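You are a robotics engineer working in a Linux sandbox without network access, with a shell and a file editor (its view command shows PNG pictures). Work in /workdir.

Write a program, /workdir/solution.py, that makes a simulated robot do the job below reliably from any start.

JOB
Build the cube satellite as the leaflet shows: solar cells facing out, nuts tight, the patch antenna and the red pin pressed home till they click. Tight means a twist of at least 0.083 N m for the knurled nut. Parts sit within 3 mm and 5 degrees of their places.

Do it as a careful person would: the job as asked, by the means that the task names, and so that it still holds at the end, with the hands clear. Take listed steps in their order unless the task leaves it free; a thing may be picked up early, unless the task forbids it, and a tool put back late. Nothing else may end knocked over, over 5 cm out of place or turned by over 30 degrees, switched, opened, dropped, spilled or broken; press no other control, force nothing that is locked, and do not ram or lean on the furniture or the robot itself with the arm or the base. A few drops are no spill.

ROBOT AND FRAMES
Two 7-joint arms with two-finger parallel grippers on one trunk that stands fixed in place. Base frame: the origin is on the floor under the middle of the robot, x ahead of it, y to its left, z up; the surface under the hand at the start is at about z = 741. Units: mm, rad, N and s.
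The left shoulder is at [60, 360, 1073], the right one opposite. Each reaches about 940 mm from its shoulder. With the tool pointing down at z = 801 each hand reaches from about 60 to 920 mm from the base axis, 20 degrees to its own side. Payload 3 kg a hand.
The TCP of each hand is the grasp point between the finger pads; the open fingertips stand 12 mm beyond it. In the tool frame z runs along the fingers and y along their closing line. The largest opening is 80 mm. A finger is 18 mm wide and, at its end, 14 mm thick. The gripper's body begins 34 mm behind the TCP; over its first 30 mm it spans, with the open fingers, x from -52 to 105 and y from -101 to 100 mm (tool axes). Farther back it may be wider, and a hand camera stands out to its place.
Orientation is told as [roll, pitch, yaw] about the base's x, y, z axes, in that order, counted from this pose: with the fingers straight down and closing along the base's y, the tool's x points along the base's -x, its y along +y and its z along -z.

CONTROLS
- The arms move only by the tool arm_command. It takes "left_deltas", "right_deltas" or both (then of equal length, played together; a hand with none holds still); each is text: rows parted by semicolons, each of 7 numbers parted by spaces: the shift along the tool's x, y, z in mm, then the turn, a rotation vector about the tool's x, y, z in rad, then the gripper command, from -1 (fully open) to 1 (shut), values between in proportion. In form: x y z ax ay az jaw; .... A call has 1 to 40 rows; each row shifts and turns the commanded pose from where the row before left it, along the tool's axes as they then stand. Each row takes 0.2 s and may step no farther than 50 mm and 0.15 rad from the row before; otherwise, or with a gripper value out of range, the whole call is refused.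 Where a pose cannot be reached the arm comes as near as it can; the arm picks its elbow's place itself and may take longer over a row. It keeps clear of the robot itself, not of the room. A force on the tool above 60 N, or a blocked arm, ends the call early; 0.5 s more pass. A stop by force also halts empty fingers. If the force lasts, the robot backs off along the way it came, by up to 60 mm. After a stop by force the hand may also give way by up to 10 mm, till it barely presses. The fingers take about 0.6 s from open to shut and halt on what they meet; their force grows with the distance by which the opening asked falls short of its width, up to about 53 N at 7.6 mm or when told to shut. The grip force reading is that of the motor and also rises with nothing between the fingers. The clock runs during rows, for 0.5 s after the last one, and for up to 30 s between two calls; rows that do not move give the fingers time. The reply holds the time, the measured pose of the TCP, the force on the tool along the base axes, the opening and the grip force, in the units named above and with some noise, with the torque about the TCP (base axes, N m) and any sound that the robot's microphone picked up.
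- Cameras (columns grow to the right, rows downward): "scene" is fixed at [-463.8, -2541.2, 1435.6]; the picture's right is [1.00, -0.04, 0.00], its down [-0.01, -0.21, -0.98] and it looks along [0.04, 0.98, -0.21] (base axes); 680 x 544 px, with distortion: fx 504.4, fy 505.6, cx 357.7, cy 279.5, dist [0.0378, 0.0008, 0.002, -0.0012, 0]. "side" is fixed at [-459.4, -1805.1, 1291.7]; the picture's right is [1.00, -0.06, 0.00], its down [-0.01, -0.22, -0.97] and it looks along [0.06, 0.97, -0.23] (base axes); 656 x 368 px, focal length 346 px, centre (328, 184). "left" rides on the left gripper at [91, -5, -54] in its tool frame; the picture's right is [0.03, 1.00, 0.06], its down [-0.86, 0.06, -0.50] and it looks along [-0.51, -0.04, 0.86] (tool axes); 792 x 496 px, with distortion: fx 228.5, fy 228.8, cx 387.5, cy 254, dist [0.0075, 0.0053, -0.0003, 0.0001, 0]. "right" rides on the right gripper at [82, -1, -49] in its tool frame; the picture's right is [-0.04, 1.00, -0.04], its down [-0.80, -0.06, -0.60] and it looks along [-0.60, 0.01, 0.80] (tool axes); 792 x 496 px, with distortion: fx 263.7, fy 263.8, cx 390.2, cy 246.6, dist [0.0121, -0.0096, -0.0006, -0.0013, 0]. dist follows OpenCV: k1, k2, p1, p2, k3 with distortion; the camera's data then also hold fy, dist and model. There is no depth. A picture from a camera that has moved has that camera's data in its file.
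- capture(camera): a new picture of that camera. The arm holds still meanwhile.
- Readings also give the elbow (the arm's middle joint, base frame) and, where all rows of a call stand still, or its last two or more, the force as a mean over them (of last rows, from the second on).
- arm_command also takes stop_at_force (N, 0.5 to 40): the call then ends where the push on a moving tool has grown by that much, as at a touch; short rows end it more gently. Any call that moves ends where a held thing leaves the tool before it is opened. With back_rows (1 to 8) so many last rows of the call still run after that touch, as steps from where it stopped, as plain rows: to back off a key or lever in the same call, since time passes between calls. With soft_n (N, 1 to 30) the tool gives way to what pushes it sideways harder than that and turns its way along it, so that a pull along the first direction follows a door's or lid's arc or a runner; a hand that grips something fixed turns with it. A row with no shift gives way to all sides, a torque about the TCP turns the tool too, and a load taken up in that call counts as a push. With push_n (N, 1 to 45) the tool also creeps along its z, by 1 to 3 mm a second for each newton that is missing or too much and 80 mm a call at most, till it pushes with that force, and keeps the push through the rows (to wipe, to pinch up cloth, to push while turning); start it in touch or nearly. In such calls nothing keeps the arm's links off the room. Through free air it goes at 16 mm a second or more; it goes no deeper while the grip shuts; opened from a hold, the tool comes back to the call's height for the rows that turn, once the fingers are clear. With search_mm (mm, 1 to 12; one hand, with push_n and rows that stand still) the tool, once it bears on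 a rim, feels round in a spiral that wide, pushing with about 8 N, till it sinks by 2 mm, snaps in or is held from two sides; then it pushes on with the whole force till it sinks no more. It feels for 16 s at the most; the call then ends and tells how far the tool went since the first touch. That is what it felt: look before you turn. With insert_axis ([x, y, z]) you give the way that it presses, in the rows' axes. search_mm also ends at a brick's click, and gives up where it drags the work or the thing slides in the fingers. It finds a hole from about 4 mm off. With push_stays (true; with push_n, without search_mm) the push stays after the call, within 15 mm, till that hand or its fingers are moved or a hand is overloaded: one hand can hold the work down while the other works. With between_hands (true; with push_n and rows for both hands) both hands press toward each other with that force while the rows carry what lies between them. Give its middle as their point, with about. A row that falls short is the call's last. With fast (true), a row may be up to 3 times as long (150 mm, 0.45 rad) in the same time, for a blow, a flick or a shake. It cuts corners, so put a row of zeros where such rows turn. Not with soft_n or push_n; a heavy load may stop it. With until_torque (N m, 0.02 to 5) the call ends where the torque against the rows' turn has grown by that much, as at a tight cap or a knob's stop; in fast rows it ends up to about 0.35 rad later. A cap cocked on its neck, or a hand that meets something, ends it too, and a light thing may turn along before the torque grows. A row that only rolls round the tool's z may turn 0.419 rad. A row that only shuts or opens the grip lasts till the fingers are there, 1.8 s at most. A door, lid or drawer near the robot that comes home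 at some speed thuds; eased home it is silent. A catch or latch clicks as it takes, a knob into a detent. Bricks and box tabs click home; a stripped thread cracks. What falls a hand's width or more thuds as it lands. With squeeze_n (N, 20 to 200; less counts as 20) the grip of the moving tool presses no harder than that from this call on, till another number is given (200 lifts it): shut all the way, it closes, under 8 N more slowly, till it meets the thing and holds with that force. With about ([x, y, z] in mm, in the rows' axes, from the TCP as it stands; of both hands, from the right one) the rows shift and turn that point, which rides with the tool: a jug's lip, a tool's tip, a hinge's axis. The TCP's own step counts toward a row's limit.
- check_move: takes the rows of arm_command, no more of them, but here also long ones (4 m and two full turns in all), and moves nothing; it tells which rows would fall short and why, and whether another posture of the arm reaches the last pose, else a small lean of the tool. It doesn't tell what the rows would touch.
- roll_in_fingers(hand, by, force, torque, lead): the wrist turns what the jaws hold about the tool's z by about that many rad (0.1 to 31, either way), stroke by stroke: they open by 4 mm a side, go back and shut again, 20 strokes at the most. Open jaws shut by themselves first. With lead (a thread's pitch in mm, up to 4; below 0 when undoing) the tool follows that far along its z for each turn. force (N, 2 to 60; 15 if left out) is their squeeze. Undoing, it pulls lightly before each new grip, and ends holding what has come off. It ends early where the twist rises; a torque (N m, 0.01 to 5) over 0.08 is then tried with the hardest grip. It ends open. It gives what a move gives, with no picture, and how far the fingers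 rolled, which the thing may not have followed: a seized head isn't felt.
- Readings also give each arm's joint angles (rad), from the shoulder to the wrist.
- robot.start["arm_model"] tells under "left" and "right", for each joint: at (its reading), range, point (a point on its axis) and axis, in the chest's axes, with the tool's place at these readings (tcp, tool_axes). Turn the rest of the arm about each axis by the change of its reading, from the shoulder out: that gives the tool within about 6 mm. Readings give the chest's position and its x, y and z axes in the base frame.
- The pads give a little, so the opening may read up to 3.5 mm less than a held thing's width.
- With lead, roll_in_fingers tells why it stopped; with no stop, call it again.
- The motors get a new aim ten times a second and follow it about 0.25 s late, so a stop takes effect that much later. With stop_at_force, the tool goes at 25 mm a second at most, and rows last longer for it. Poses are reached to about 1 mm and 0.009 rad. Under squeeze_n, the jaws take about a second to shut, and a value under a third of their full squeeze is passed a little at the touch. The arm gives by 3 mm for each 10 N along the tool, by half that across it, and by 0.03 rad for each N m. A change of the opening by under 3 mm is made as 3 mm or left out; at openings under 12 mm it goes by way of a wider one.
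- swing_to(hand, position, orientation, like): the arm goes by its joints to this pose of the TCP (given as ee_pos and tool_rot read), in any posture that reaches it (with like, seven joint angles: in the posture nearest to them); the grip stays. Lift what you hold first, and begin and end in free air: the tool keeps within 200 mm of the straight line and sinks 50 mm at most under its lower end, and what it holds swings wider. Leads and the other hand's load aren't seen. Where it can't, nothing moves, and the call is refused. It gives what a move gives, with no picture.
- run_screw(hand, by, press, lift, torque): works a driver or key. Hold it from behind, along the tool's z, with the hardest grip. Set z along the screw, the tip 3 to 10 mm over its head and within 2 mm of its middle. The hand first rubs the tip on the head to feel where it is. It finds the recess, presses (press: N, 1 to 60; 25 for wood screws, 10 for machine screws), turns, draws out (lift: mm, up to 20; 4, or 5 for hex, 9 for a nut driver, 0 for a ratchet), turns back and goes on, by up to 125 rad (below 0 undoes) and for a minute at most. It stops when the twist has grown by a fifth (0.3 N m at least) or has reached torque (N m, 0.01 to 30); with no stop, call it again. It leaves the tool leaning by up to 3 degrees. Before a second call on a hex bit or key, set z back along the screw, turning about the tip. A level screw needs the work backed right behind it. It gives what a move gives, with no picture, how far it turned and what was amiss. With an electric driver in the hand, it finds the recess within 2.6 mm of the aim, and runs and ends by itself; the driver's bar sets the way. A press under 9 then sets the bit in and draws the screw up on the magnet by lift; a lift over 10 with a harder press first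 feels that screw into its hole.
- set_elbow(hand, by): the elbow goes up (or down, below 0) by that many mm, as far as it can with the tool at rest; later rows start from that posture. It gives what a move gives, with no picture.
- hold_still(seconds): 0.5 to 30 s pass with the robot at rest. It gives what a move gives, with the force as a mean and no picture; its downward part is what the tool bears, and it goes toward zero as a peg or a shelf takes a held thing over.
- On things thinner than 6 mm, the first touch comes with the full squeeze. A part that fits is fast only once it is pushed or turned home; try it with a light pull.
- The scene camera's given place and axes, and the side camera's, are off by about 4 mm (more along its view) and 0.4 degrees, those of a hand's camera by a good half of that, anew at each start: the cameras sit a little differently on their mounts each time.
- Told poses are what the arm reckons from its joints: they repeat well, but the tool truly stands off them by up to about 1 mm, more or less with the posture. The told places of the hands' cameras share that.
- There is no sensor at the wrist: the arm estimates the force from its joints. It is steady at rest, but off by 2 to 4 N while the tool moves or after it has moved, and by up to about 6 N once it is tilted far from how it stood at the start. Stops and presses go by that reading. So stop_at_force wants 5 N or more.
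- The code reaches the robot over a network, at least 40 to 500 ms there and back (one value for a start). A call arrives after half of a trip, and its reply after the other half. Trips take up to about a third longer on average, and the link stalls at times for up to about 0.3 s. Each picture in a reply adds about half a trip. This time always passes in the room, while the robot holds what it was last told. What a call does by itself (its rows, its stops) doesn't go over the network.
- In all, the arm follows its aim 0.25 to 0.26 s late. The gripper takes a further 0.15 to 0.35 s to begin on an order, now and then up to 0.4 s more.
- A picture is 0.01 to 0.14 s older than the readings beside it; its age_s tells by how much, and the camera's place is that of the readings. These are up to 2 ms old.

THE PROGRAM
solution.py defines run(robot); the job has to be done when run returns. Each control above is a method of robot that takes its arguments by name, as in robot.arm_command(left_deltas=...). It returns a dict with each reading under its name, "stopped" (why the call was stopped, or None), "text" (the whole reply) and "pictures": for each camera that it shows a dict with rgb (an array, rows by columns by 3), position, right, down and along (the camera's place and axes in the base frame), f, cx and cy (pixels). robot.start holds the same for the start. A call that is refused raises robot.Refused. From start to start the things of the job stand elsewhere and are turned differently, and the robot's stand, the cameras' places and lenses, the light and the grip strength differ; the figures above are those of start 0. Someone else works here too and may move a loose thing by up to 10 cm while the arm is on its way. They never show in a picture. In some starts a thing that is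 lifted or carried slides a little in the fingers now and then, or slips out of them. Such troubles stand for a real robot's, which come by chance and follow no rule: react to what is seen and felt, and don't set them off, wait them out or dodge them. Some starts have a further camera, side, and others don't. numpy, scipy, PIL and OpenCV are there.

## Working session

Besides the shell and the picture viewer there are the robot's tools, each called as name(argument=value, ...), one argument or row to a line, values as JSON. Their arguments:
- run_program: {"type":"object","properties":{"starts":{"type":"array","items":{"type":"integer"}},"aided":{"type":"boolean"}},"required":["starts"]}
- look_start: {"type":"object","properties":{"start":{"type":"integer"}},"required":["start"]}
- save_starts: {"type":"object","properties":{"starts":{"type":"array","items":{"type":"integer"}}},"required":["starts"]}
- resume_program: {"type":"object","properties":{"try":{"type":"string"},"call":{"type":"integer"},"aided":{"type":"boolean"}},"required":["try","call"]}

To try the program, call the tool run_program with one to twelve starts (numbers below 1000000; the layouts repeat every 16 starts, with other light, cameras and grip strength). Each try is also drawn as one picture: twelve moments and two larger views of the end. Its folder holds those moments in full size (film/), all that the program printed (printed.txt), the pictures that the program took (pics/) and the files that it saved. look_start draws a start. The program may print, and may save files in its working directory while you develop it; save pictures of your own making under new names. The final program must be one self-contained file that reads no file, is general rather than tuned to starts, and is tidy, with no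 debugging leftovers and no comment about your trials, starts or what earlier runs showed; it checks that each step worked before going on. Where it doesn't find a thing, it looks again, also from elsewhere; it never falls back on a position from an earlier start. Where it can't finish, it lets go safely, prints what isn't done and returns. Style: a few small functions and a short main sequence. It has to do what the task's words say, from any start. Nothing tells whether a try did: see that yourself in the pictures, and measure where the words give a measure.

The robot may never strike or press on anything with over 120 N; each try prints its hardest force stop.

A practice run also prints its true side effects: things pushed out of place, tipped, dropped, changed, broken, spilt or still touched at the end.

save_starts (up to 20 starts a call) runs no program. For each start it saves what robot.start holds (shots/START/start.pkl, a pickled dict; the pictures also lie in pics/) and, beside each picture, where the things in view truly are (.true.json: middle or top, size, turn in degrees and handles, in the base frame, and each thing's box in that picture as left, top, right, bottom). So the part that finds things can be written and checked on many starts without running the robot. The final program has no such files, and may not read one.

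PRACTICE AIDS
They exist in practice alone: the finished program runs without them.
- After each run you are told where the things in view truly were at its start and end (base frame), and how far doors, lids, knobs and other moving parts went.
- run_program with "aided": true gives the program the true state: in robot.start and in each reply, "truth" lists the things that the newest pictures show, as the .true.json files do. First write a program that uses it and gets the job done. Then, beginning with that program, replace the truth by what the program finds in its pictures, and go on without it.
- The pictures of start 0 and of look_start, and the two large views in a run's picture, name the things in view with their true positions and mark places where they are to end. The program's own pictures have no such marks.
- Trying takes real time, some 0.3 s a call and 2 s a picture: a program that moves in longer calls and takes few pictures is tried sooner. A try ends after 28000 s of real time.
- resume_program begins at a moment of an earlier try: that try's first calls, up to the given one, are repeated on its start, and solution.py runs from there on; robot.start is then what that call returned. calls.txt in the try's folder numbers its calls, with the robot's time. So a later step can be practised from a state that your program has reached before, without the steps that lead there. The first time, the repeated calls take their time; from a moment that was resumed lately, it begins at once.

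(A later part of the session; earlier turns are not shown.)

resume_program(
  try="013_start22",
  call=202,
  aided=true,
)

```text
start 22: the program ran to its end; ended at 684 s after 97 calls; force stops 0; side effects: none; picture: runs/018_start22/film.png
truly, at the start (base frame, mm): satellite frame middle [688.0, 39.0, 809.0], turned -88.0 degrees; battery board middle [886.0, 323.0, 767.0], turned -74.0 degrees; spacer bar middle [830.0, -350.0, 767.0], turned 102.0 degrees; spacer bar middle [809.0, -387.0, 767.0], turned 66.0 degrees; computer board middle [889.0, 186.0, 767.0], turned -55.0 degrees; spacer bar middle [782.0, -433.0, 767.0], turned -88.0 degrees; spacer bar middle [805.0, -471.0, 767.0], turned -55.0 degrees; radio board middle [747.0, 202.0, 761.0], turned -33.0 degrees; antenna deck middle [764.0, 367.0, 776.0], turned -2.0 degrees; solar panel middle [715.0, -170.0, 798.0], turned -94.0 degrees; solar panel middle [747.0, -172.0, 798.0], turned -94.0 degrees; solar panel middle [780.0, -174.0, 798.0], turned -94.0 degrees; solar panel middle [812.0, -177.0, 798.0], turned -94.0 degrees; knurled nut middle [762.0, -332.0, 762.0], turned -23.0 degrees; knurled nut middle [750.0, -363.0, 762.0], turned 69.0 degrees; knurled nut middle [737.0, -391.0, 762.0], turned 107.0 degrees
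truly, at the end (base frame, mm): satellite frame middle [670.0, 63.0, 809.0], turned -145.0 degrees; antenna deck middle [670.0, 62.0, 850.0], turned -145.0 degrees; solar panel middle [645.0, 98.0, 809.0], turned -145.0 degrees; solar panel middle [634.0, 38.0, 809.0], turned -55.0 degrees; solar panel middle [695.0, 27.0, 809.0], turned 35.0 degrees; solar panel middle [705.0, 87.0, 809.0], turned 125.0 degrees; knurled nut middle [762.0, -332.0, 762.0], turned -23.0 degrees; knurled nut middle [750.0, -363.0, 762.0], turned 69.0 degrees; knurled nut middle [737.0, -391.0, 762.0], turned 107.0 degrees; knurled nut middle [711.0, 57.0, 863.0], turned -31.0 degrees; patch antenna middle [678.0, -373.0, 759.0], turned 75.0 degrees; safety pin middle [851.0, -29.0, 756.0], turned -90.0 degrees; pink kit tray middle [827.0, 270.0, 756.0], turned -96.0 degrees; panel rack middle [740.0, -172.0, 761.0], turned -94.0 degrees; leaflet middle [1081.0, 58.0, 874.0], turned -88.0 degrees
```

```bash
cd /workdir; grep "  nut\|ound\|stopped\|short\|Error" runs/018_start22/log.txt | tr -s ' ' | cut -c1-260
```

```text
 nut [(159.0, [859.0, 875.0])] frame [([688.0, 39.0, 809.0], -87.0)] t 519.5 real 35 z 879.7
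 nut 20 16.4 twist -0.010 [(-116.0, [858.0, 874.0])] frame [([688.0, 38.0, 809.0], -87.0)] t 531.0 real 68 z 879.4
 nut 20 16.7 twist -0.010 [(-30.0, [858.0, 874.0])] frame [([689.0, 35.0, 809.0], -88.0)] t 542.2 real 105 z 879.7
 nut 20 16.8 twist -0.030 [(57.0, [857.0, 873.0])] frame [([688.0, 39.0, 809.0], -86.0)] t 553.5 real 147 z 879.6
 nut 20 17.3 twist 0.000 [(142.0, [857.0, 873.0])] frame [([688.0, 38.0, 809.0], -87.0)] t 565.1 real 189 z 879.6
 nut 20 17.7 twist -0.010 [(-131.0, [856.0, 872.0])] frame [([688.0, 37.0, 809.0], -87.0)] t 576.2 real 220 z 879.7
 nut 20 17.3 twist -0.010 [(-43.0, [856.0, 872.0])] frame [([688.0, 37.0, 809.0], -86.0)] t 587.8 real 253 z 879.9
 nut 20 17.6 twist 0.000 [(71.0, [855.0, 871.0])] frame [([689.0, 37.0, 809.0], -86.0)] t 599.3 real 284 z 879.4
 nut 20 17.7 twist 0.000 [(49.0, [855.0, 871.0])] frame [([688.0, 38.0, 809.0], -87.0)] t 610.6 real 318 z 879.6
 nut 20 16.9 twist -0.120 [(43.0, [855.0, 871.0])] frame [([686.0, 39.0, 809.0], -90.0)] t 621.8 real 342 z 879.3
 nut 20 17.8 twist 0.120 [(41.0, [855.0, 871.0])] frame [([686.0, 39.0, 809.0], -91.0)] t 636.1 real 367 z 875.7
 nut 20 17.7 twist 0.010 [(40.0, [855.0, 871.0])] frame [([686.0, 39.0, 809.0], -91.0)] t 643.9 real 382 z 875.0
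 nut 27 23.1 twist 0.040 [(39.0, [855.0, 871.0])] frame [([686.0, 39.0, 809.0], -91.0)] t 651.9 real 399 z 875.0
 nut 35 32.4 twist 0.080 [(35.0, [855.0, 871.0])] frame [([686.0, 39.0, 809.0], -92.0)] t 659.9 real 415 z 874.9
 nut 45 39.8 twist 0.100 [(27.0, [855.0, 871.0])] frame [([685.0, 40.0, 809.0], -93.0)] t 667.4 real 432 z 874.4
 nut 200 64.1 twist 0.050 [(-2.0, [855.0, 871.0])] frame [([676.0, 51.0, 809.0], -118.0)] t 675.0 real 453 z 875.3
 nut 200 63.9 twist 0.060 [(-31.0, [855.0, 871.0])] frame [([670.0, 63.0, 809.0], -145.0)] t 682.8 real 475 z 875.1
```

```bash
cd /workdir && ls && wc -l src/*
```

```text
benches.pkl
big.py
bundle.py
cal0.pkl
cal0b.pkl
cal0l.pkl
cals.pkl
cals2.pkl
dev.py
ed.py
lg.sh
lib0.py
mk.py
ov.py
pics
runs
shots
solution.py
src
start0
t1.py
t2.py
t3.py
t4.py
t5.py
t6.py
t7.py
t8.py
t9.py
truth_all.txt
u1.py
u2.py
u3.py
u4.py
u5.py
u6.py
v
vis0.py
x
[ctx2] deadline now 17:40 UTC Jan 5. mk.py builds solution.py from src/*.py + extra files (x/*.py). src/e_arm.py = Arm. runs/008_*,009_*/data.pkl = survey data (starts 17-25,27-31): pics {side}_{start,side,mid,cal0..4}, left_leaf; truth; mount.
run_program output costs ~1.2k tokens per start. ~48 s per start for 15 pictures.
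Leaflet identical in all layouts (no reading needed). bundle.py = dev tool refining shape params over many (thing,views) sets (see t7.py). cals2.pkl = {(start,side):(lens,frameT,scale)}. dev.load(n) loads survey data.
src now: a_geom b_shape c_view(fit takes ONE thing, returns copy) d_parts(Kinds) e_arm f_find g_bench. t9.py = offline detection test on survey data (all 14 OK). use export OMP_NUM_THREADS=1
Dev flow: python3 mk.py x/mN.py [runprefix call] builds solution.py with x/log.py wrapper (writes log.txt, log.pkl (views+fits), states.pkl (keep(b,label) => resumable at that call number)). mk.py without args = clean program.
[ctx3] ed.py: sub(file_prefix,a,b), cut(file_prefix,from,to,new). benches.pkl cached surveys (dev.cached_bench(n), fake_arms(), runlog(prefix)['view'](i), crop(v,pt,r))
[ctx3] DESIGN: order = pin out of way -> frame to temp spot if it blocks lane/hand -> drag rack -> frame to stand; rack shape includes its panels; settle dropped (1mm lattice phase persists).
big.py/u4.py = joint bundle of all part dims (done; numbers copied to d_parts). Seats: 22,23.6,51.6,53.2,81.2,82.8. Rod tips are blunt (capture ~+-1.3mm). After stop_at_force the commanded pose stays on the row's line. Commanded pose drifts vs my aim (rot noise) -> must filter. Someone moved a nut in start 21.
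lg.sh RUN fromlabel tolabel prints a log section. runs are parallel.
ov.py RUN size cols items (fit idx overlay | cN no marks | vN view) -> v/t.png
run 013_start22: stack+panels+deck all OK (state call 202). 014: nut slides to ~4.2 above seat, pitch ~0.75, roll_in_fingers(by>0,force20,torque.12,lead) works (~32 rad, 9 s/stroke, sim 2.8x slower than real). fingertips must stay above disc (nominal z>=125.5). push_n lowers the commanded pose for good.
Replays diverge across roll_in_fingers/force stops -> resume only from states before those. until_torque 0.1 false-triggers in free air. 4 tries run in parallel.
   68 src/a_geom.py
   98 src/b_shape.py
  163 src/c_view.py
  165 src/d_parts.py
  118 src/e_arm.py
  103 src/f_find.py
   85 src/g_bench.py
  131 src/h_plan.py
  155 src/i_job.py
 1086 total
```

```bash
cd /workdir && cat src/a_geom.py src/b_shape.py src/c_view.py
```

```text
"""Builds the cube satellite with two arms, guided by the hand cameras."""
from dataclasses import dataclass, replace
from functools import cached_property
from itertools import product

import cv2
import numpy as np
from scipy import ndimage
from scipy.spatial.transform import Rotation

X, Y, Z = np.eye(3)


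class Trouble(Exception):
    """A step that did not work out."""


# ---------------------------------------------------------------- poses (4 x 4, mm)

def pose(position=(0, 0, 0), turn=(0, 0, 0)):
    T = np.eye(4)
    T[:3, :3], T[:3, 3] = cv2.Rodrigues(np.array(turn, float))[0], position
    return T


def shift(x=0.0, y=0.0, z=0.0):
    return pose((x, y, z))


def spin(angle, axis=Z):
    return pose(turn=angle * np.asarray(axis, float))


def inv(T):
    return np.linalg.inv(T)


def apply(T, points):
    return np.asarray(points, float) @ T[:3, :3].T + T[:3, 3]


def turn_of(T):
    return Rotation.from_matrix(T[:3, :3]).as_rotvec()


def yaw_of(T):
    return np.arctan2(T[1, 0], T[0, 0])


def norm(v):
    return np.linalg.norm(v, axis=-1)


def unit(v):
    return v / np.maximum(norm(v), 1e-9)[..., None]


def wrap(angle, period=2 * np.pi):
    return (angle + period / 2) % period - period / 2


def between(start, goal, number):
    way, turn = (goal - start)[:3, 3], turn_of(goal @ inv(start))
    return np.array([pose(start[:3, 3] + t * way, t * turn) @ shift(*-start[:3, 3]) @ start
                     for t in np.linspace(0, 1, number)])


DOWN = spin(np.pi, Y)


# ---------------------------------------------------------------- shapes as edges and solid boxes

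class Shape:
    """Edge samples (point, tangent, side seen from, outline radius) and boxes that hide things."""

    def __init__(self, pitch=2.5):
        self.pitch, self.edges, self.boxes = pitch, np.zeros((0, 10)), np.zeros((0, 2, 3))

    def add(self, points, tangent, side, radius=0.0):
        columns = [np.broadcast_to(c, points.shape) for c in (points, tangent, side)]
        self.edges = np.vstack([self.edges, np.hstack(columns + [np.full((len(points), 1), radius)])])
        return self

    def line(self, a, b, side=0.0, radius=0.0):
        a, b = np.array(a, float), np.array(b, float)
        n = max(1, round(norm(b - a) / self.pitch))
        return self.add(a + np.outer((np.arange(n) + 0.5) / n, b - a), unit(b - a), side, radius)

    def ring(self, x, y, z, r, side=0):
        """A level circle: all of it, or only its near (side 1) or far (side -1) half as seen."""
        angle = np.linspace(0, 2 * np.pi, max(12, 2 * round(np.pi * r / self.pitch)), endpoint=False)
        out = np.outer(np.cos(angle), X) + np.outer(np.sin(angle), Y)
        return self.add([x, y, z] + r * out, np.cross(Z, out), side * out)

    def rect(self, xs, ys, z, side=0):
        for sign, x, y in zip((-1, 1), sorted(xs), sorted(ys)):
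            self.line((x, ys[0], z), (x, ys[1], z), side * sign * X)
            self.line((xs[0], y, z), (xs[1], y, z), side * sign * Y)
        return self

    def solid(self, xs, ys, zs):
        self.boxes = np.concatenate([self.boxes, [np.sort([xs, ys, zs]).T]])
        return self

    def box(self, xs, ys, zs, plain=False):
        """A plain box has no visible edge between its top and its sides."""
        for x in xs:
            for y in ys:
                self.line((x, y, zs[0]), (x, y, zs[1]))
        return self.rect(xs, ys, zs[1], -plain).rect(xs, ys, zs[0], 1).solid(xs, ys, zs)

    def barrel(self, x, y, r, zs):
        for side in (-r, r):
            self.line((x, y, zs[0]), (x, y, zs[1]), radius=side)
        return self.solid((x - 0.7 * r, x + 0.7 * r), (y - 0.7 * r, y + 0.7 * r), zs)

    def drum(self, x, y, r, zs, plain=False):
        return self.ring(x, y, zs[1], r, -plain).ring(x, y, zs[0], r, 1).barrel(x, y, r, zs)

    def join(self, other, T=np.eye(4), edges=True):
        """Takes in another shape, which T turns by right angles at most."""
        if edges:
            e = other.edges
            turned = (e[:, 3:9].reshape(-1, 2, 3) @ T[:3, :3].T).reshape(-1, 6)
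            self.edges = np.vstack([self.edges, np.hstack([apply(T, e[:, :3]), turned, e[:, 9:]])])
        self.boxes = np.concatenate([self.boxes, np.sort(apply(T, other.boxes), axis=1)])
        return self

    @property
    def corners(self):
        return self.boxes[:, np.indices((2, 2, 2)).reshape(3, -1).T, [0, 1, 2]].reshape(-1, 3)

    @cached_property
    def radius(self):
        return norm(self.corners[:, :2]).max()

    def hides(self, points, eye):
        """Which points lie behind a box, as seen from the eye (all in the shape's own axes)."""
        with np.errstate(divide="ignore", invalid="ignore"):
            t = (self.boxes[None] + [[0.15], [-0.15]] - points[:, None, None]) / (eye - points)[:, None, None]
        enter, leave = t.min(2).max(2), t.max(2).min(2)
        return ((enter < leave) & (leave > 0) & (enter < 1)).any(1)


def hand_shape(opening):
    """The hand in tool axes, a little oversize."""
    hand = Shape().solid((-34, 31), (-104, 104), (-125, -35))
    for side in (-1, 1):
        inner = side * (opening / 2 - 1.5)
        hand.solid((-11, 11), (inner, inner + side * 19), (-12, 13))
        hand.solid((-13, 13), (inner + side * 2, inner + side * 31), (-40, -8))
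    return hand


def lattice(xs, ys, zs):
    return np.stack(np.meshgrid(xs, ys, zs), -1).reshape(-1, 3).astype(float)


def hand_skin(opening):
    """Points on the fingers and on the underside of the hand and its camera, in tool axes."""
    finger = lattice(np.linspace(-9, 9, 6), np.linspace(0, 1, 7), np.linspace(-32, 12, 12))
    finger[:, 1] = opening / 2 + finger[:, 1] * (14 + 0.45 * np.maximum(-4 - finger[:, 2], 0))
    across = np.linspace(-101, 101, 52)
    return np.vstack([finger, finger * [1, -1, 1], lattice(range(-32, 33, 4), across, [-34]),
                      lattice([-32, 32], across, range(-74, -34, 8)), lattice([-52], range(-32, 33, 4), [-50, -66]),
                      lattice(range(36, 113, 4), range(-32, 33, 4), [-34])])


# ---------------------------------------------------------------- pictures and edge fitting

@dataclass(eq=False)
class Thing:
    shape: Shape
    T: np.ndarray
    scale: float = 1.0
    kind: object = None
    support: float = 0.0

    def at(self, points):
        return apply(self.T, self.scale * np.asarray(points, float))

    def local(self, points):
        return apply(inv(self.T), points) / self.scale


def grain_of(image):
    """Edge strength (up to 1) times the cosine and sine of twice the direction across the edge."""
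    gx, gy = (cv2.Sobel(image, -1, *d) / 8 / (0.5 + image.mean(2, keepdims=True) / 200) for d in ((1, 0), (0, 1)))
    grain = np.dstack([(gx * gx - gy * gy).sum(2), 2 * (gx * gy).sum(2)])
    size = np.maximum(norm(grain), 1e-6)[..., None]
    return cv2.GaussianBlur(grain / size * size ** 0.5 / (size ** 0.5 + 12), (0, 0), 0.7)


class View:
    """One picture of a hand camera. `lens` holds the correction of the camera's told place."""

    def __init__(self, picture, lens, others=()):
        self.rgb, self.lens, self.others = picture["rgb"], lens, list(others)
        self.image = cv2.GaussianBlur(self.rgb.astype(np.float32), (0, 0), 0.7)
        self.told = shift(*picture["position"])
        axes = np.array([picture["right"], picture["down"], picture["along"]]).T
        self.told[:3, :3] = Rotation.from_matrix(axes).as_matrix()
        self.focal = np.array([picture["f"], picture.get("fy", picture["f"])])
        self.centre = np.array([picture["cx"], picture["cy"]])
        self.dist = np.array(picture.get("dist", np.zeros(5)), float)

    @property
    def T(self):
        return self.told @ self.lens

    def pixels(self, points, T=None):
        c = apply(inv(self.T if T is None else T), points)
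        x, y = (np.clip(c[..., i] / np.maximum(c[..., 2], 1e-3), -2.6, 2.6) for i in (0, 1))
        k1, k2, p1, p2, k3 = self.dist
        r2 = x * x + y * y
        gain = 1 + r2 * (k1 + r2 * (k2 + r2 * k3))
        uv = np.stack([x * gain + 2 * p1 * x * y + p2 * (r2 + 2 * x * x),
                       y * gain + p1 * (r2 + 2 * y * y) + 2 * p2 * x * y], -1) * self.focal + self.centre
        folded = (1 + r2 * (3 * k1 + r2 * (5 * k2 + 7 * r2 * k3)) < 0.3) | (r2 > 6.7)
        return np.where(folded[..., None], -1e3, uv)

    def rays(self, uv):
        flat = cv2.undistortPoints(np.reshape((uv - self.centre) / self.focal, (-1, 1, 2)), np.eye(3), self.dist)
        return unit(np.c_[flat[:, 0], np.ones(len(flat))] @ self.T[:3, :3].T)

    def sees(self, points, others=()):
        uv = self.pixels(points)
        seen = ((uv > 4) & (uv < np.array(self.rgb.shape[1::-1]) - 5)).all(-1)
        for thing in [*self.others, *others]:
            seen[seen] = ~thing.shape.hides(thing.local(points[seen]), thing.local(self.T[:3, 3]))
        return seen

    def sample(self, uv, image=None):
        uv = uv.astype(np.float32)
        return cv2.remap(self.image if image is None else image, uv[..., 0], uv[..., 1], cv2.INTER_LINEAR,
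                         borderMode=cv2.BORDER_REPLICATE)

    def outline(self, thing, others=()):
        """The thing's visible edge points (own axes), with their pixels and normals in the picture."""
        e = thing.shape.edges
        sight = thing.local(self.T[:3, 3]) - e[:, :3]
        points = e[:, :3] + e[:, 9:] * unit(np.cross(e[:, 3:6], sight))
        keep = (e[:, 6:9] * sight).sum(1) >= 0
        keep[keep] = self.sees(thing.at(points[keep]), [thing, *others])
        points = points[keep]
        uv = self.pixels(thing.at(points))
        along = self.pixels(thing.at(points + e[keep, 3:6])) - uv
        keep = norm(along) > 0.15
        return points[keep], uv[keep], unit(along[keep])[:, ::-1] * [1, -1]

    @cached_property
    def grain(self):
        return grain_of(self.image)

    @cached_property
    def clear(self):
        """1 where the hand and its load are not in the way."""
        uv = np.dstack(np.meshgrid(*(np.arange(1.5, size, 4) for size in self.rgb.shape[1::-1])))
        seen = self.sees(self.T[:3, 3] + 300 * self.rays(uv)).reshape(uv.shape[:2])
        return cv2.resize(ndimage.binary_erosion(seen).astype(np.float32), self.rgb.shape[1::-1])

    def match(self, uv, normal):
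        """How well edges with these normals lie at these pixels: a mean over the last axis but one."""
        twice = np.stack([normal[..., 0] ** 2 - normal[..., 1] ** 2, 2 * normal[..., 0] * normal[..., 1]], -1)
        return (self.sample(uv, self.grain) * twice).sum(-1).mean(-1)

    def edges_moved(self, uv, normal, reach):
        """Offset (px) and weight along each normal, for the best shift of the whole outline."""
        moves = np.mgrid[-reach:reach + 1, -reach:reach + 1].reshape(2, -1).T
        some = slice(None, None, 1 + len(uv) // 300)
        score = self.match(uv[some] + moves[:, None], normal[some]) / (1 + (norm(moves) / reach / 3) ** 2)
        return normal @ moves[score.argmax()], np.full(len(uv), 4 * max(score.max(), 0) ** 2)

    def edges_near(self, uv, normal, reach):
        """Offset (px) and weight of the clearest colour step along each normal."""
        steps = np.arange(-reach - 1.0, reach + 1.01, 0.5)
        line = uv[:, None] + steps[:, None] * normal[:, None]
        aside = normal[:, None, ::-1] * [1, -1]
        colour = sum(self.sample(line + k * aside) for k in (-1, 0, 1)) / 3
        slope = norm(colour[:, 2:] - colour[:, :-2]) / (0.5 + colour.mean((1, 2))[:, None] / 200)
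        before, here, after = slope[:, :-2], slope[:, 1:-1], slope[:, 2:]
        peak = (here >= before) & (here > after)
        offset = steps[2:-2] + 0.25 * (after - before) / np.maximum(2 * here - before - after, 1e-6)
        worth = peak * here ** 2 / (here ** 2 + 10 ** 2)
        best = np.arange(len(uv)), (worth * np.sqrt(here) / (1 + (1.5 * offset / reach) ** 2)).argmax(1)
        return np.where(peak[best], offset[best], 0), worth[best]


FLAT = (5, 5, 0.3, 1e-4, 1e-4, 0.3, 1e-5)
NEAR, FAR = (3, 3, 2, 2, 1.5, 1.5), (12, 5, 3, 3, 2, 2, 1.5, 1.5)


def fit(thing, views, spread=FLAT, reaches=FAR, others=(), axes=np.eye(3), lens_spread=(1e-6, 1e-6)):
    """A copy of the thing, moved till its edges lie on those in the pictures, with the share that does as support.

    spread: how far it may stray from its given pose (shift and turn in these axes, scale).
    reaches: how far edges are looked for in each round (px). lens_spread: the same as spread, for the camera's place.
    """
    lens = views[0].lens
    given, given_lens = thing, lens.copy()
    sigma = np.r_[spread, np.repeat(lens_spread, 3)]
    state = np.zeros(13)
    for reach in reaches:
        H, g, agree = np.diag(sigma ** -2.0), -state / sigma ** 2, [np.zeros(5)]
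        for view in views:
            points, uv, normal = view.outline(thing, others)
            if len(points) < 3:
                continue
            offset, worth = (view.edges_moved if reach > 4 else view.edges_near)(uv, normal, reach)
            J = edge_jacobian(view, thing, thing.at(points), normal)
            J[:, :6] = J[:, :6] @ np.kron(np.eye(2), axes)
            weight = worth / (1 + (reach <= 4) * (offset / (0.3 * reach)) ** 2) ** 2 / (0.4 + len(points) / 100)
            H += J.T @ (J * weight[:, None])
            g += J.T @ (weight * offset)
            agree.append(worth * (abs(offset) < 0.8))
        state += np.linalg.solve(H, g)
        T = pose(given.T[:3, 3] + axes @ state[:3], axes @ state[3:6]) @ shift(*-given.T[:3, 3]) @ given.T
        thing = replace(given, T=T, scale=given.scale * (1 + state[6]), support=np.concatenate(agree).mean())
        lens[:] = given_lens @ pose(state[7:10], state[10:])
    return thing


def edge_jacobian(view, thing, points, normal):
    """How far edge points move along their normals per change of the thing's pose and scale, and of the lens."""
    uv = view.pixels(points)
    grad = np.stack([((view.pixels(points + 0.05 * axis) - uv) * normal).sum(1) / 0.05 for axis in (X, Y, Z)], 1)
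    arm, R = points - thing.T[:3, 3], view.T[:3, :3]
    return np.c_[grad, np.cross(arm, grad), (arm * grad).sum(1),
                 -grad @ R, -np.cross(points - view.T[:3, 3], grad) @ R]
```

```bash
cd /workdir && cat src/d_parts.py src/e_arm.py
```

```text
# ---------------------------------------------------------------- the kit at its nominal size, each part as it lies

RODS = np.array([(-33, 30), (33, 34), (-33, -30), (33, -26)], float)
ROD_TIP, RAIL_TOP = 128.0, 120.7
SLOTS = [shift(0, y, 4.6) for y in (-31, 4, 39, 73)]
QUARTERS = [spin(k * np.pi / 2) for k in range(4)]


def frame_shape():
    frame = Shape(3).box((-64.4, 64.4), (-64.4, 64.4), (0, 6.8)).rect((-50, 50), (-50, 50), 16.1)
    frame.solid((-50, 50), (-50, 50), (6.8, 16.1)).join(Shape(1.5).box((-23.7, 23.7), (37.3, 42.2), (16.1, 20.3), True))
    rail = Shape(1).solid((42, 50), (42, 50), (16.1, RAIL_TOP - 8))
    for span in (41.4, 44.6), (44.6, 49.8):
        rail.rect(span, span, RAIL_TOP).solid(span, span, (16.1, RAIL_TOP))
    for quarter, (x, y) in zip(QUARTERS, RODS):
        frame.join(rail, quarter).join(Shape(1.5).drum(x, y, 4.25, (16.1, 20.3), True))
        frame.barrel(x, y, 1.8, (20.3, ROD_TIP - 3)).solid((x - 1, x + 1), (y - 1, y + 1), (ROD_TIP - 3, ROD_TIP))
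    return frame


def plate_shape(half, notch, zs, plain):
    side = Shape(2).solid((0, half), (-notch, notch), zs)
    for z, seen in zip(zs, (1, -plain)):
        side.line((half, -notch, z), (half, notch, z), seen * X)
        for sign in (-1, 1):
            side.line((notch, sign * notch, z), (half, sign * notch, z), seen * sign * Y)
    plate = Shape(1.2)
    for quarter in QUARTERS:
        plate.join(side, quarter)
    return plate


def board_shape(header):
    board = plate_shape(44, 40, (0, 1.8), True).join(Shape(2).box((-23.9, 23.9), (37.3, 42.5), (1.8, header), True))
    for x, y in RODS:
        board.ring(x, y, 2, 4.65).ring(x, y, 2, 2.25)
    return board


def battery_shape():
    cells = Shape(2).barrel(-9.5, 12.3, 9.4, (-30, 30)).barrel(9.5, 12.3, 9.4, (-30, 30))
    holder = Shape(2).rect((-19.8, 19.8), (-30.9, 30.9), 1.8, 1).solid((-19.8, 19.8), (-30.9, 30.9), (1.8, 11))
    return board_shape(29.3).join(cells, spin(np.pi / 2, X)).join(holder)


def chip_shape(header, x, y, plain):
    return board_shape(header).join(Shape(2).box((-x, x), (-y, y), (1.8, 15.5), plain))


def deck_shape():
    deck = plate_shape(50, 40.9, (26.9, 30.4), False).join(Shape(2).drum(0, 0, 21.2, (30.4, 41.6)))
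    deck.rect((-2.85, 2.85), (-2.85, 2.85), 48.9).solid((-2.85, 2.85), (-2.85, 2.85), (41.6, 48.9))
    deck.drum(0, -36, 5.9, (30.4, 35.9)).ring(0, -36, 35.9, 3.7)
    for x, y in RODS:
        deck.ring(x, y, 30.4, 2.2).solid((x - 4, x + 4), (y - 4, y + 4), (0, 27))
    return deck


def spacer_shape():
    spacer = Shape(1.5).solid((-3, 3), (-26, 26), (0, 23.6))
    for side in (-1, 1):
        spacer.ring(0, 30 * side, 27.6, 5).ring(0, 30 * side, 27, 2.35).line((3 * side, -24, 23.6), (3 * side, 24, 23.6))
        spacer.solid((-4, 4), (26 * side, 34 * side), (0, 27))
    return spacer


def panel_shape():
    flat = Shape(2).solid((-43.8, 43.8), (0, 93.7), (-1, 1)).line((-27, 87.3, 1), (27, 87.3, 1), Z)
    for side in (-1, 1):
        flat.rect((-43.8, 43.8), (0, 93.7), -side, side).line((35.7 * side, 15, 1), (35.7 * side, 79, 1), Z)
        flat.line((35.7 * side, 79, 1), (27.4 * side, 87.3, 1), Z)
    return Shape().join(flat, spin(np.pi / 2, X))


def rack_shape(slots):
    rack = Shape(3).box((-49.8, 49.8), (-90, 90), (0, 4.3), True).solid((-30, 30), (-45, 87), (4.3, 23))
    for slot in slots:
        rack.join(Shape().solid((-46, 46), (-4, 4), (0, 94)), slot)
    return rack.join(Shape(1.5).ring(0, -74.6, 24.3, 8.9).ring(0, -74.6, 24.3, 2.7).solid((-6, 6), (-81, -68), (0, 24)))


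def nut_shape():
    return Shape(1).ring(0, 0, 16.8, 7.5).ring(0, 0, 16.8, 2.2).solid((-5.3, 5.3), (-5.3, 5.3), (0, 16.8))


def patch_shape():
    return Shape(1.5).box((-12.5, 12.5), (-12.5, 12.5), (0, 11.8)).rect((-9, 9), (-9, 9), 11.9)


def pin_shape():
    upright = Shape(1).barrel(0, 0, 2.1, (5, 20)).barrel(0, 0, 7, (-20.5, 2.5))
    return Shape().join(upright.ring(0, 0, -21.3, 6.5).ring(0, 0, 3.9, 6.5), shift(z=7) @ spin(np.pi / 2, Y))


def above(value, limit):
    """A soft value > limit."""
    return np.clip(0.5 + (value / (limit + 1e-3) - 1) / 0.2, 0, 1)


def gold(r, g, b):
    return above(r, 1.35 * b) * above(g, 1.2 * b) * above(g, 0.55 * r)


def red(r, g, b):
    return above(r, 1.7 * g) * above(r, 1.4 * b)


def green(r, g, b):
    return above(g, 1.2 * r) * above(g, 0.98 * b)


def blue(r, g, b):
    return above(b, 1.3 * r) * above(b, 1.1 * g)


def grey(r, g, b):
    return above(np.minimum(np.minimum(r, g), b) + 5, 0.75 * np.maximum(np.maximum(r, g), b))


def white(r, g, b):
    return grey(r, g, b) * above(g, 85)


def spots(xs, ys):
    return np.array([(x, y) for x in xs for y in ys], float)


@dataclass(eq=False)
class Kind:
    """level: height of the outline to look for. turns: how often in a turn that outline repeats, and the part itself.

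    spots: places at that level which have the colour. grips: (x, y, height of the fingertips, yaw, width).
    """
    name: str
    count: int
    shape: Shape
    level: float
    turns: tuple
    colour: callable
    spots: np.ndarray
    grips: list


ACROSS = np.pi / 2
ROUND = np.arange(12) * np.pi / 12
CORNERS = np.vstack([spots((-39, -26, 26, 39), (-18, 18)), spots((-18, 18), (-39, -26, 26, 39))])
FRAME = Kind("frame", 1, frame_shape(), 11, (4, 1), grey, 1.46 * CORNERS, [(-29, 0, 108, 0, 64), (29, 4, 108, 0, 64)])
RACK = Kind("rack", 1, rack_shape(SLOTS), 3, (1, 1), white, spots((-44, -22, 22, 44), (-84, -72)),
            [(0, -75, 11, yaw, 17.6) for yaw in ROUND])
BATTERY = Kind("battery board", 1, battery_shape(), 2, (4, 1), green, CORNERS,
               [(0, 0, 4.5, ACROSS, 39.6), (0, 40, 22.5, 0, 5.2)])
COMPUTER = Kind("computer board", 1, chip_shape(29.3, 17.9, 17.9, True), 2, (4, 1), blue, CORNERS,
                [(0, 0, 5, ACROSS, 35.8), (0, 40, 19.5, 0, 5.2)])
RADIO = Kind("radio board", 1, chip_shape(10.8, 18.8, 19.8, False), 2, (4, 1), red, CORNERS,
             [(0, 0, 5, ACROSS, 37.6)])
DECK = Kind("antenna deck", 1, deck_shape(), 30, (4, 1), gold, CORNERS, [(0, 0, 33, yaw, 42.4) for yaw in ROUND[3:10]])
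SPACER = Kind("spacer bar", 4, spacer_shape(), 25, (2, 2), grey, spots([0], range(-20, 21, 5)),
              [(0, 0, 10, ACROSS, 6), (3, 0, 10, 0, 70), (-3, 0, 10, 0, 70)])
PANEL = Kind("solar panel", 4, panel_shape(), 94, (2, 1), green, spots(range(-40, 41, 8), [0]), [(0, 0, 81, 0, 2)])
NUT = Kind("knurled nut", 4, nut_shape(), 17, (36, 36), gold, spots((-3, 3), (-3, 3)), [(0, 0, 10.5, yaw, 16) for yaw in ROUND])
PATCH = Kind("patch antenna", 1, patch_shape(), 12, (4, 4), white, spots((-9, 0, 9), (-9, 0, 9)),
             [(0, 0, 3, yaw, 25) for yaw in (0, ACROSS)])
PIN = Kind("red pin", 1, pin_shape(), 7, (1, 1), red, spots((-18, -12, -6, 0), (-3, 3)), [(-12, 0, 1.5, 0, 14)])


# ---------------------------------------------------------------- the arms

SCATTER = np.diag(np.repeat([0.33, 0.003], 3) ** 2)


class Arm:
    """One arm. T is the measured pose of its tool, aim the commanded one."""

    def __init__(self, robot, side):
        self.robot, self.side = robot, side
        self.sign = 1 if side == "left" else -1
        self.shoulder = np.array(robot.start["chest position"]) + [60, 360 * self.sign, 0]
        self.lens, self.opening = np.eye(4), 80.0
        self.read(robot.start)
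        self.aim, self.doubt = self.T, SCATTER
        self.mount = inv(self.T) @ View(robot.start["pictures"][side], self.lens).told

    def read(self, reply):
        rotation = Rotation.from_euler("xyz", reply[f"{self.side}_tool_rot"]).as_rotvec()
        self.T = pose(reply[f"{self.side}_ee_pos"], rotation) @ DOWN
        self.force = np.array(reply[f"{self.side}_wrist_force"])
        self.width = reply[f"{self.side}_gripper_width"]
        self.reply = reply

    def wrist(self, T):
        """For a pose of the tool: how far the wrist is from the shoulder, and the last joint's angle."""
        x, y, z = apply(inv(T), self.shoulder) + 207 * Z
        return np.hypot(np.hypot(x, y) - 88, z), wrap(self.sign * np.arctan2(y, x) + 0.785) - 0.785

    def strain(self, T):
        """Grows towards the limits of the arm's reach, and is infinite beyond them."""
        stretch, roll = self.wrist(T)
        if stretch > 710 or abs(roll + 0.785) > 2.7:
            return np.inf
        return max(stretch - 680, 0) / 30 + max(abs(roll + 0.785) - 2.3, 0) / 0.4

    def within_reach(self, T):
        """The pose, drawn towards the shoulder as far as need be."""
        while self.wrist(T)[0] > 710:
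            T = shift(*5 * unit(self.shoulder - T[:3, 3])[:2]) @ T
        return T

    def steps(self, start, goal, stride):
        """Rows for a straight way, on which the last joint does not pass its stop."""
        across = np.cross(start[:3, 2], goal[:3, 2])
        swing = unit(across) * np.arctan2(norm(across), start[:3, 2] @ goal[:3, 2])
        roll = yaw_of(inv(pose(turn=swing) @ start) @ goal)
        expected = self.sign * (self.wrist(start)[1] - self.wrist(goal)[1])
        roll = expected + wrap(roll - expected)
        way = goal[:3, 3] - start[:3, 3]
        n = int(max(norm(way) / stride, np.hypot(norm(swing), roll) / 0.145)) + 1
        poses = [pose(start[:3, 3] + t * way, t * swing) @ shift(*-start[:3, 3]) @ start @ spin(t * roll)
                 for t in np.linspace(0, 1, n + 1)]
        return [inv(a) @ b for a, b in zip(poses, poses[1:])]

    def send(self, steps, **options):
        """Plays the steps; tells whether they ran to their end."""
        for first in range(0, len(steps), 40):
            rows = [[*step[:3, 3], *turn_of(step), 1 - self.opening / 40] for step in steps[first:first + 40]]
            text = "; ".join(" ".join(f"{value:.6f}" for value in row) for row in rows)
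            self.read(self.robot.arm_command(**{f"{self.side}_deltas": text}, **options))
            if self.reply["stopped"]:
                return False
        return True

    def track(self, goal):
        """Rows add up on a pose that is not told: a Kalman filter finds it in the readings, which scatter about it."""
        back = inv(goal) @ self.aim
        A = np.kron(np.eye(2), back[:3, :3])
        A[:3, 3:] = np.cross(back[:3, 3], back[:3, :3].T).T
        miss = inv(goal) @ self.T
        miss = np.r_[miss[:3, 3], turn_of(miss)]
        doubt = A @ self.doubt @ A.T + SCATTER * (1e4 if (miss ** 2 > 9 * SCATTER.diagonal()).any() else 0.01)
        gain = doubt @ inv(doubt + SCATTER)
        self.aim, self.doubt = goal @ pose(*np.split(gain @ miss, 2)), doubt - gain @ doubt

    def move(self, *goals, stride=45, **options):
        """Goes through the poses, with a rest at each; tells whether it got there."""
        steps = []
        for start, goal in zip((self.aim, *goals), goals):
            steps += self.steps(start, goal, stride) + [np.eye(4)]
        done = self.send(steps, **options)
        self.track(goals[-1])
        return done and norm((self.aim - goals[-1])[:3, 3]) < 0.5

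    def settle(self, goal):
        if not any(self.move(goal) for _ in range(4)):
            raise Trouble("the arm did not get to its goal")

    def touch(self, way, force):
        """Goes straight on till it meets something with that force; returns how much of the way is left."""
        start, self.aim = self.aim, shift(*way) @ self.aim
        if self.send(self.steps(start, self.aim, 45) + [np.eye(4)], stop_at_force=force):
            return 0.0
        gone = unit(way) @ (self.T - start)[:3, 3]
        self.aim = shift(*gone * unit(way)) @ start
        return norm(way) - gone

    def grip(self, opening, **options):
        self.opening = min(opening, 80.0)
        self.send([np.eye(4)] * 2, **options)
        return self.width

    def look(self):
        return self.view_of(self.robot.capture(camera=self.side))

    def view_of(self, reply):
        view = View(reply["pictures"][self.side], self.lens)
        view.tool = view.told @ inv(self.mount)
        view.others.append(Thing(hand_shape(self.width), view.tool))
        return view

    def facing(self, point, distance, yaw=0.0, lean=0.0):
        """The pose in which the camera looks straight at the point, the fingers leaning back by lean."""
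        T = spin(yaw) @ spin(lean, Y) @ DOWN
        return shift(*(point - apply(T @ self.mount, distance * Z))) @ T
```

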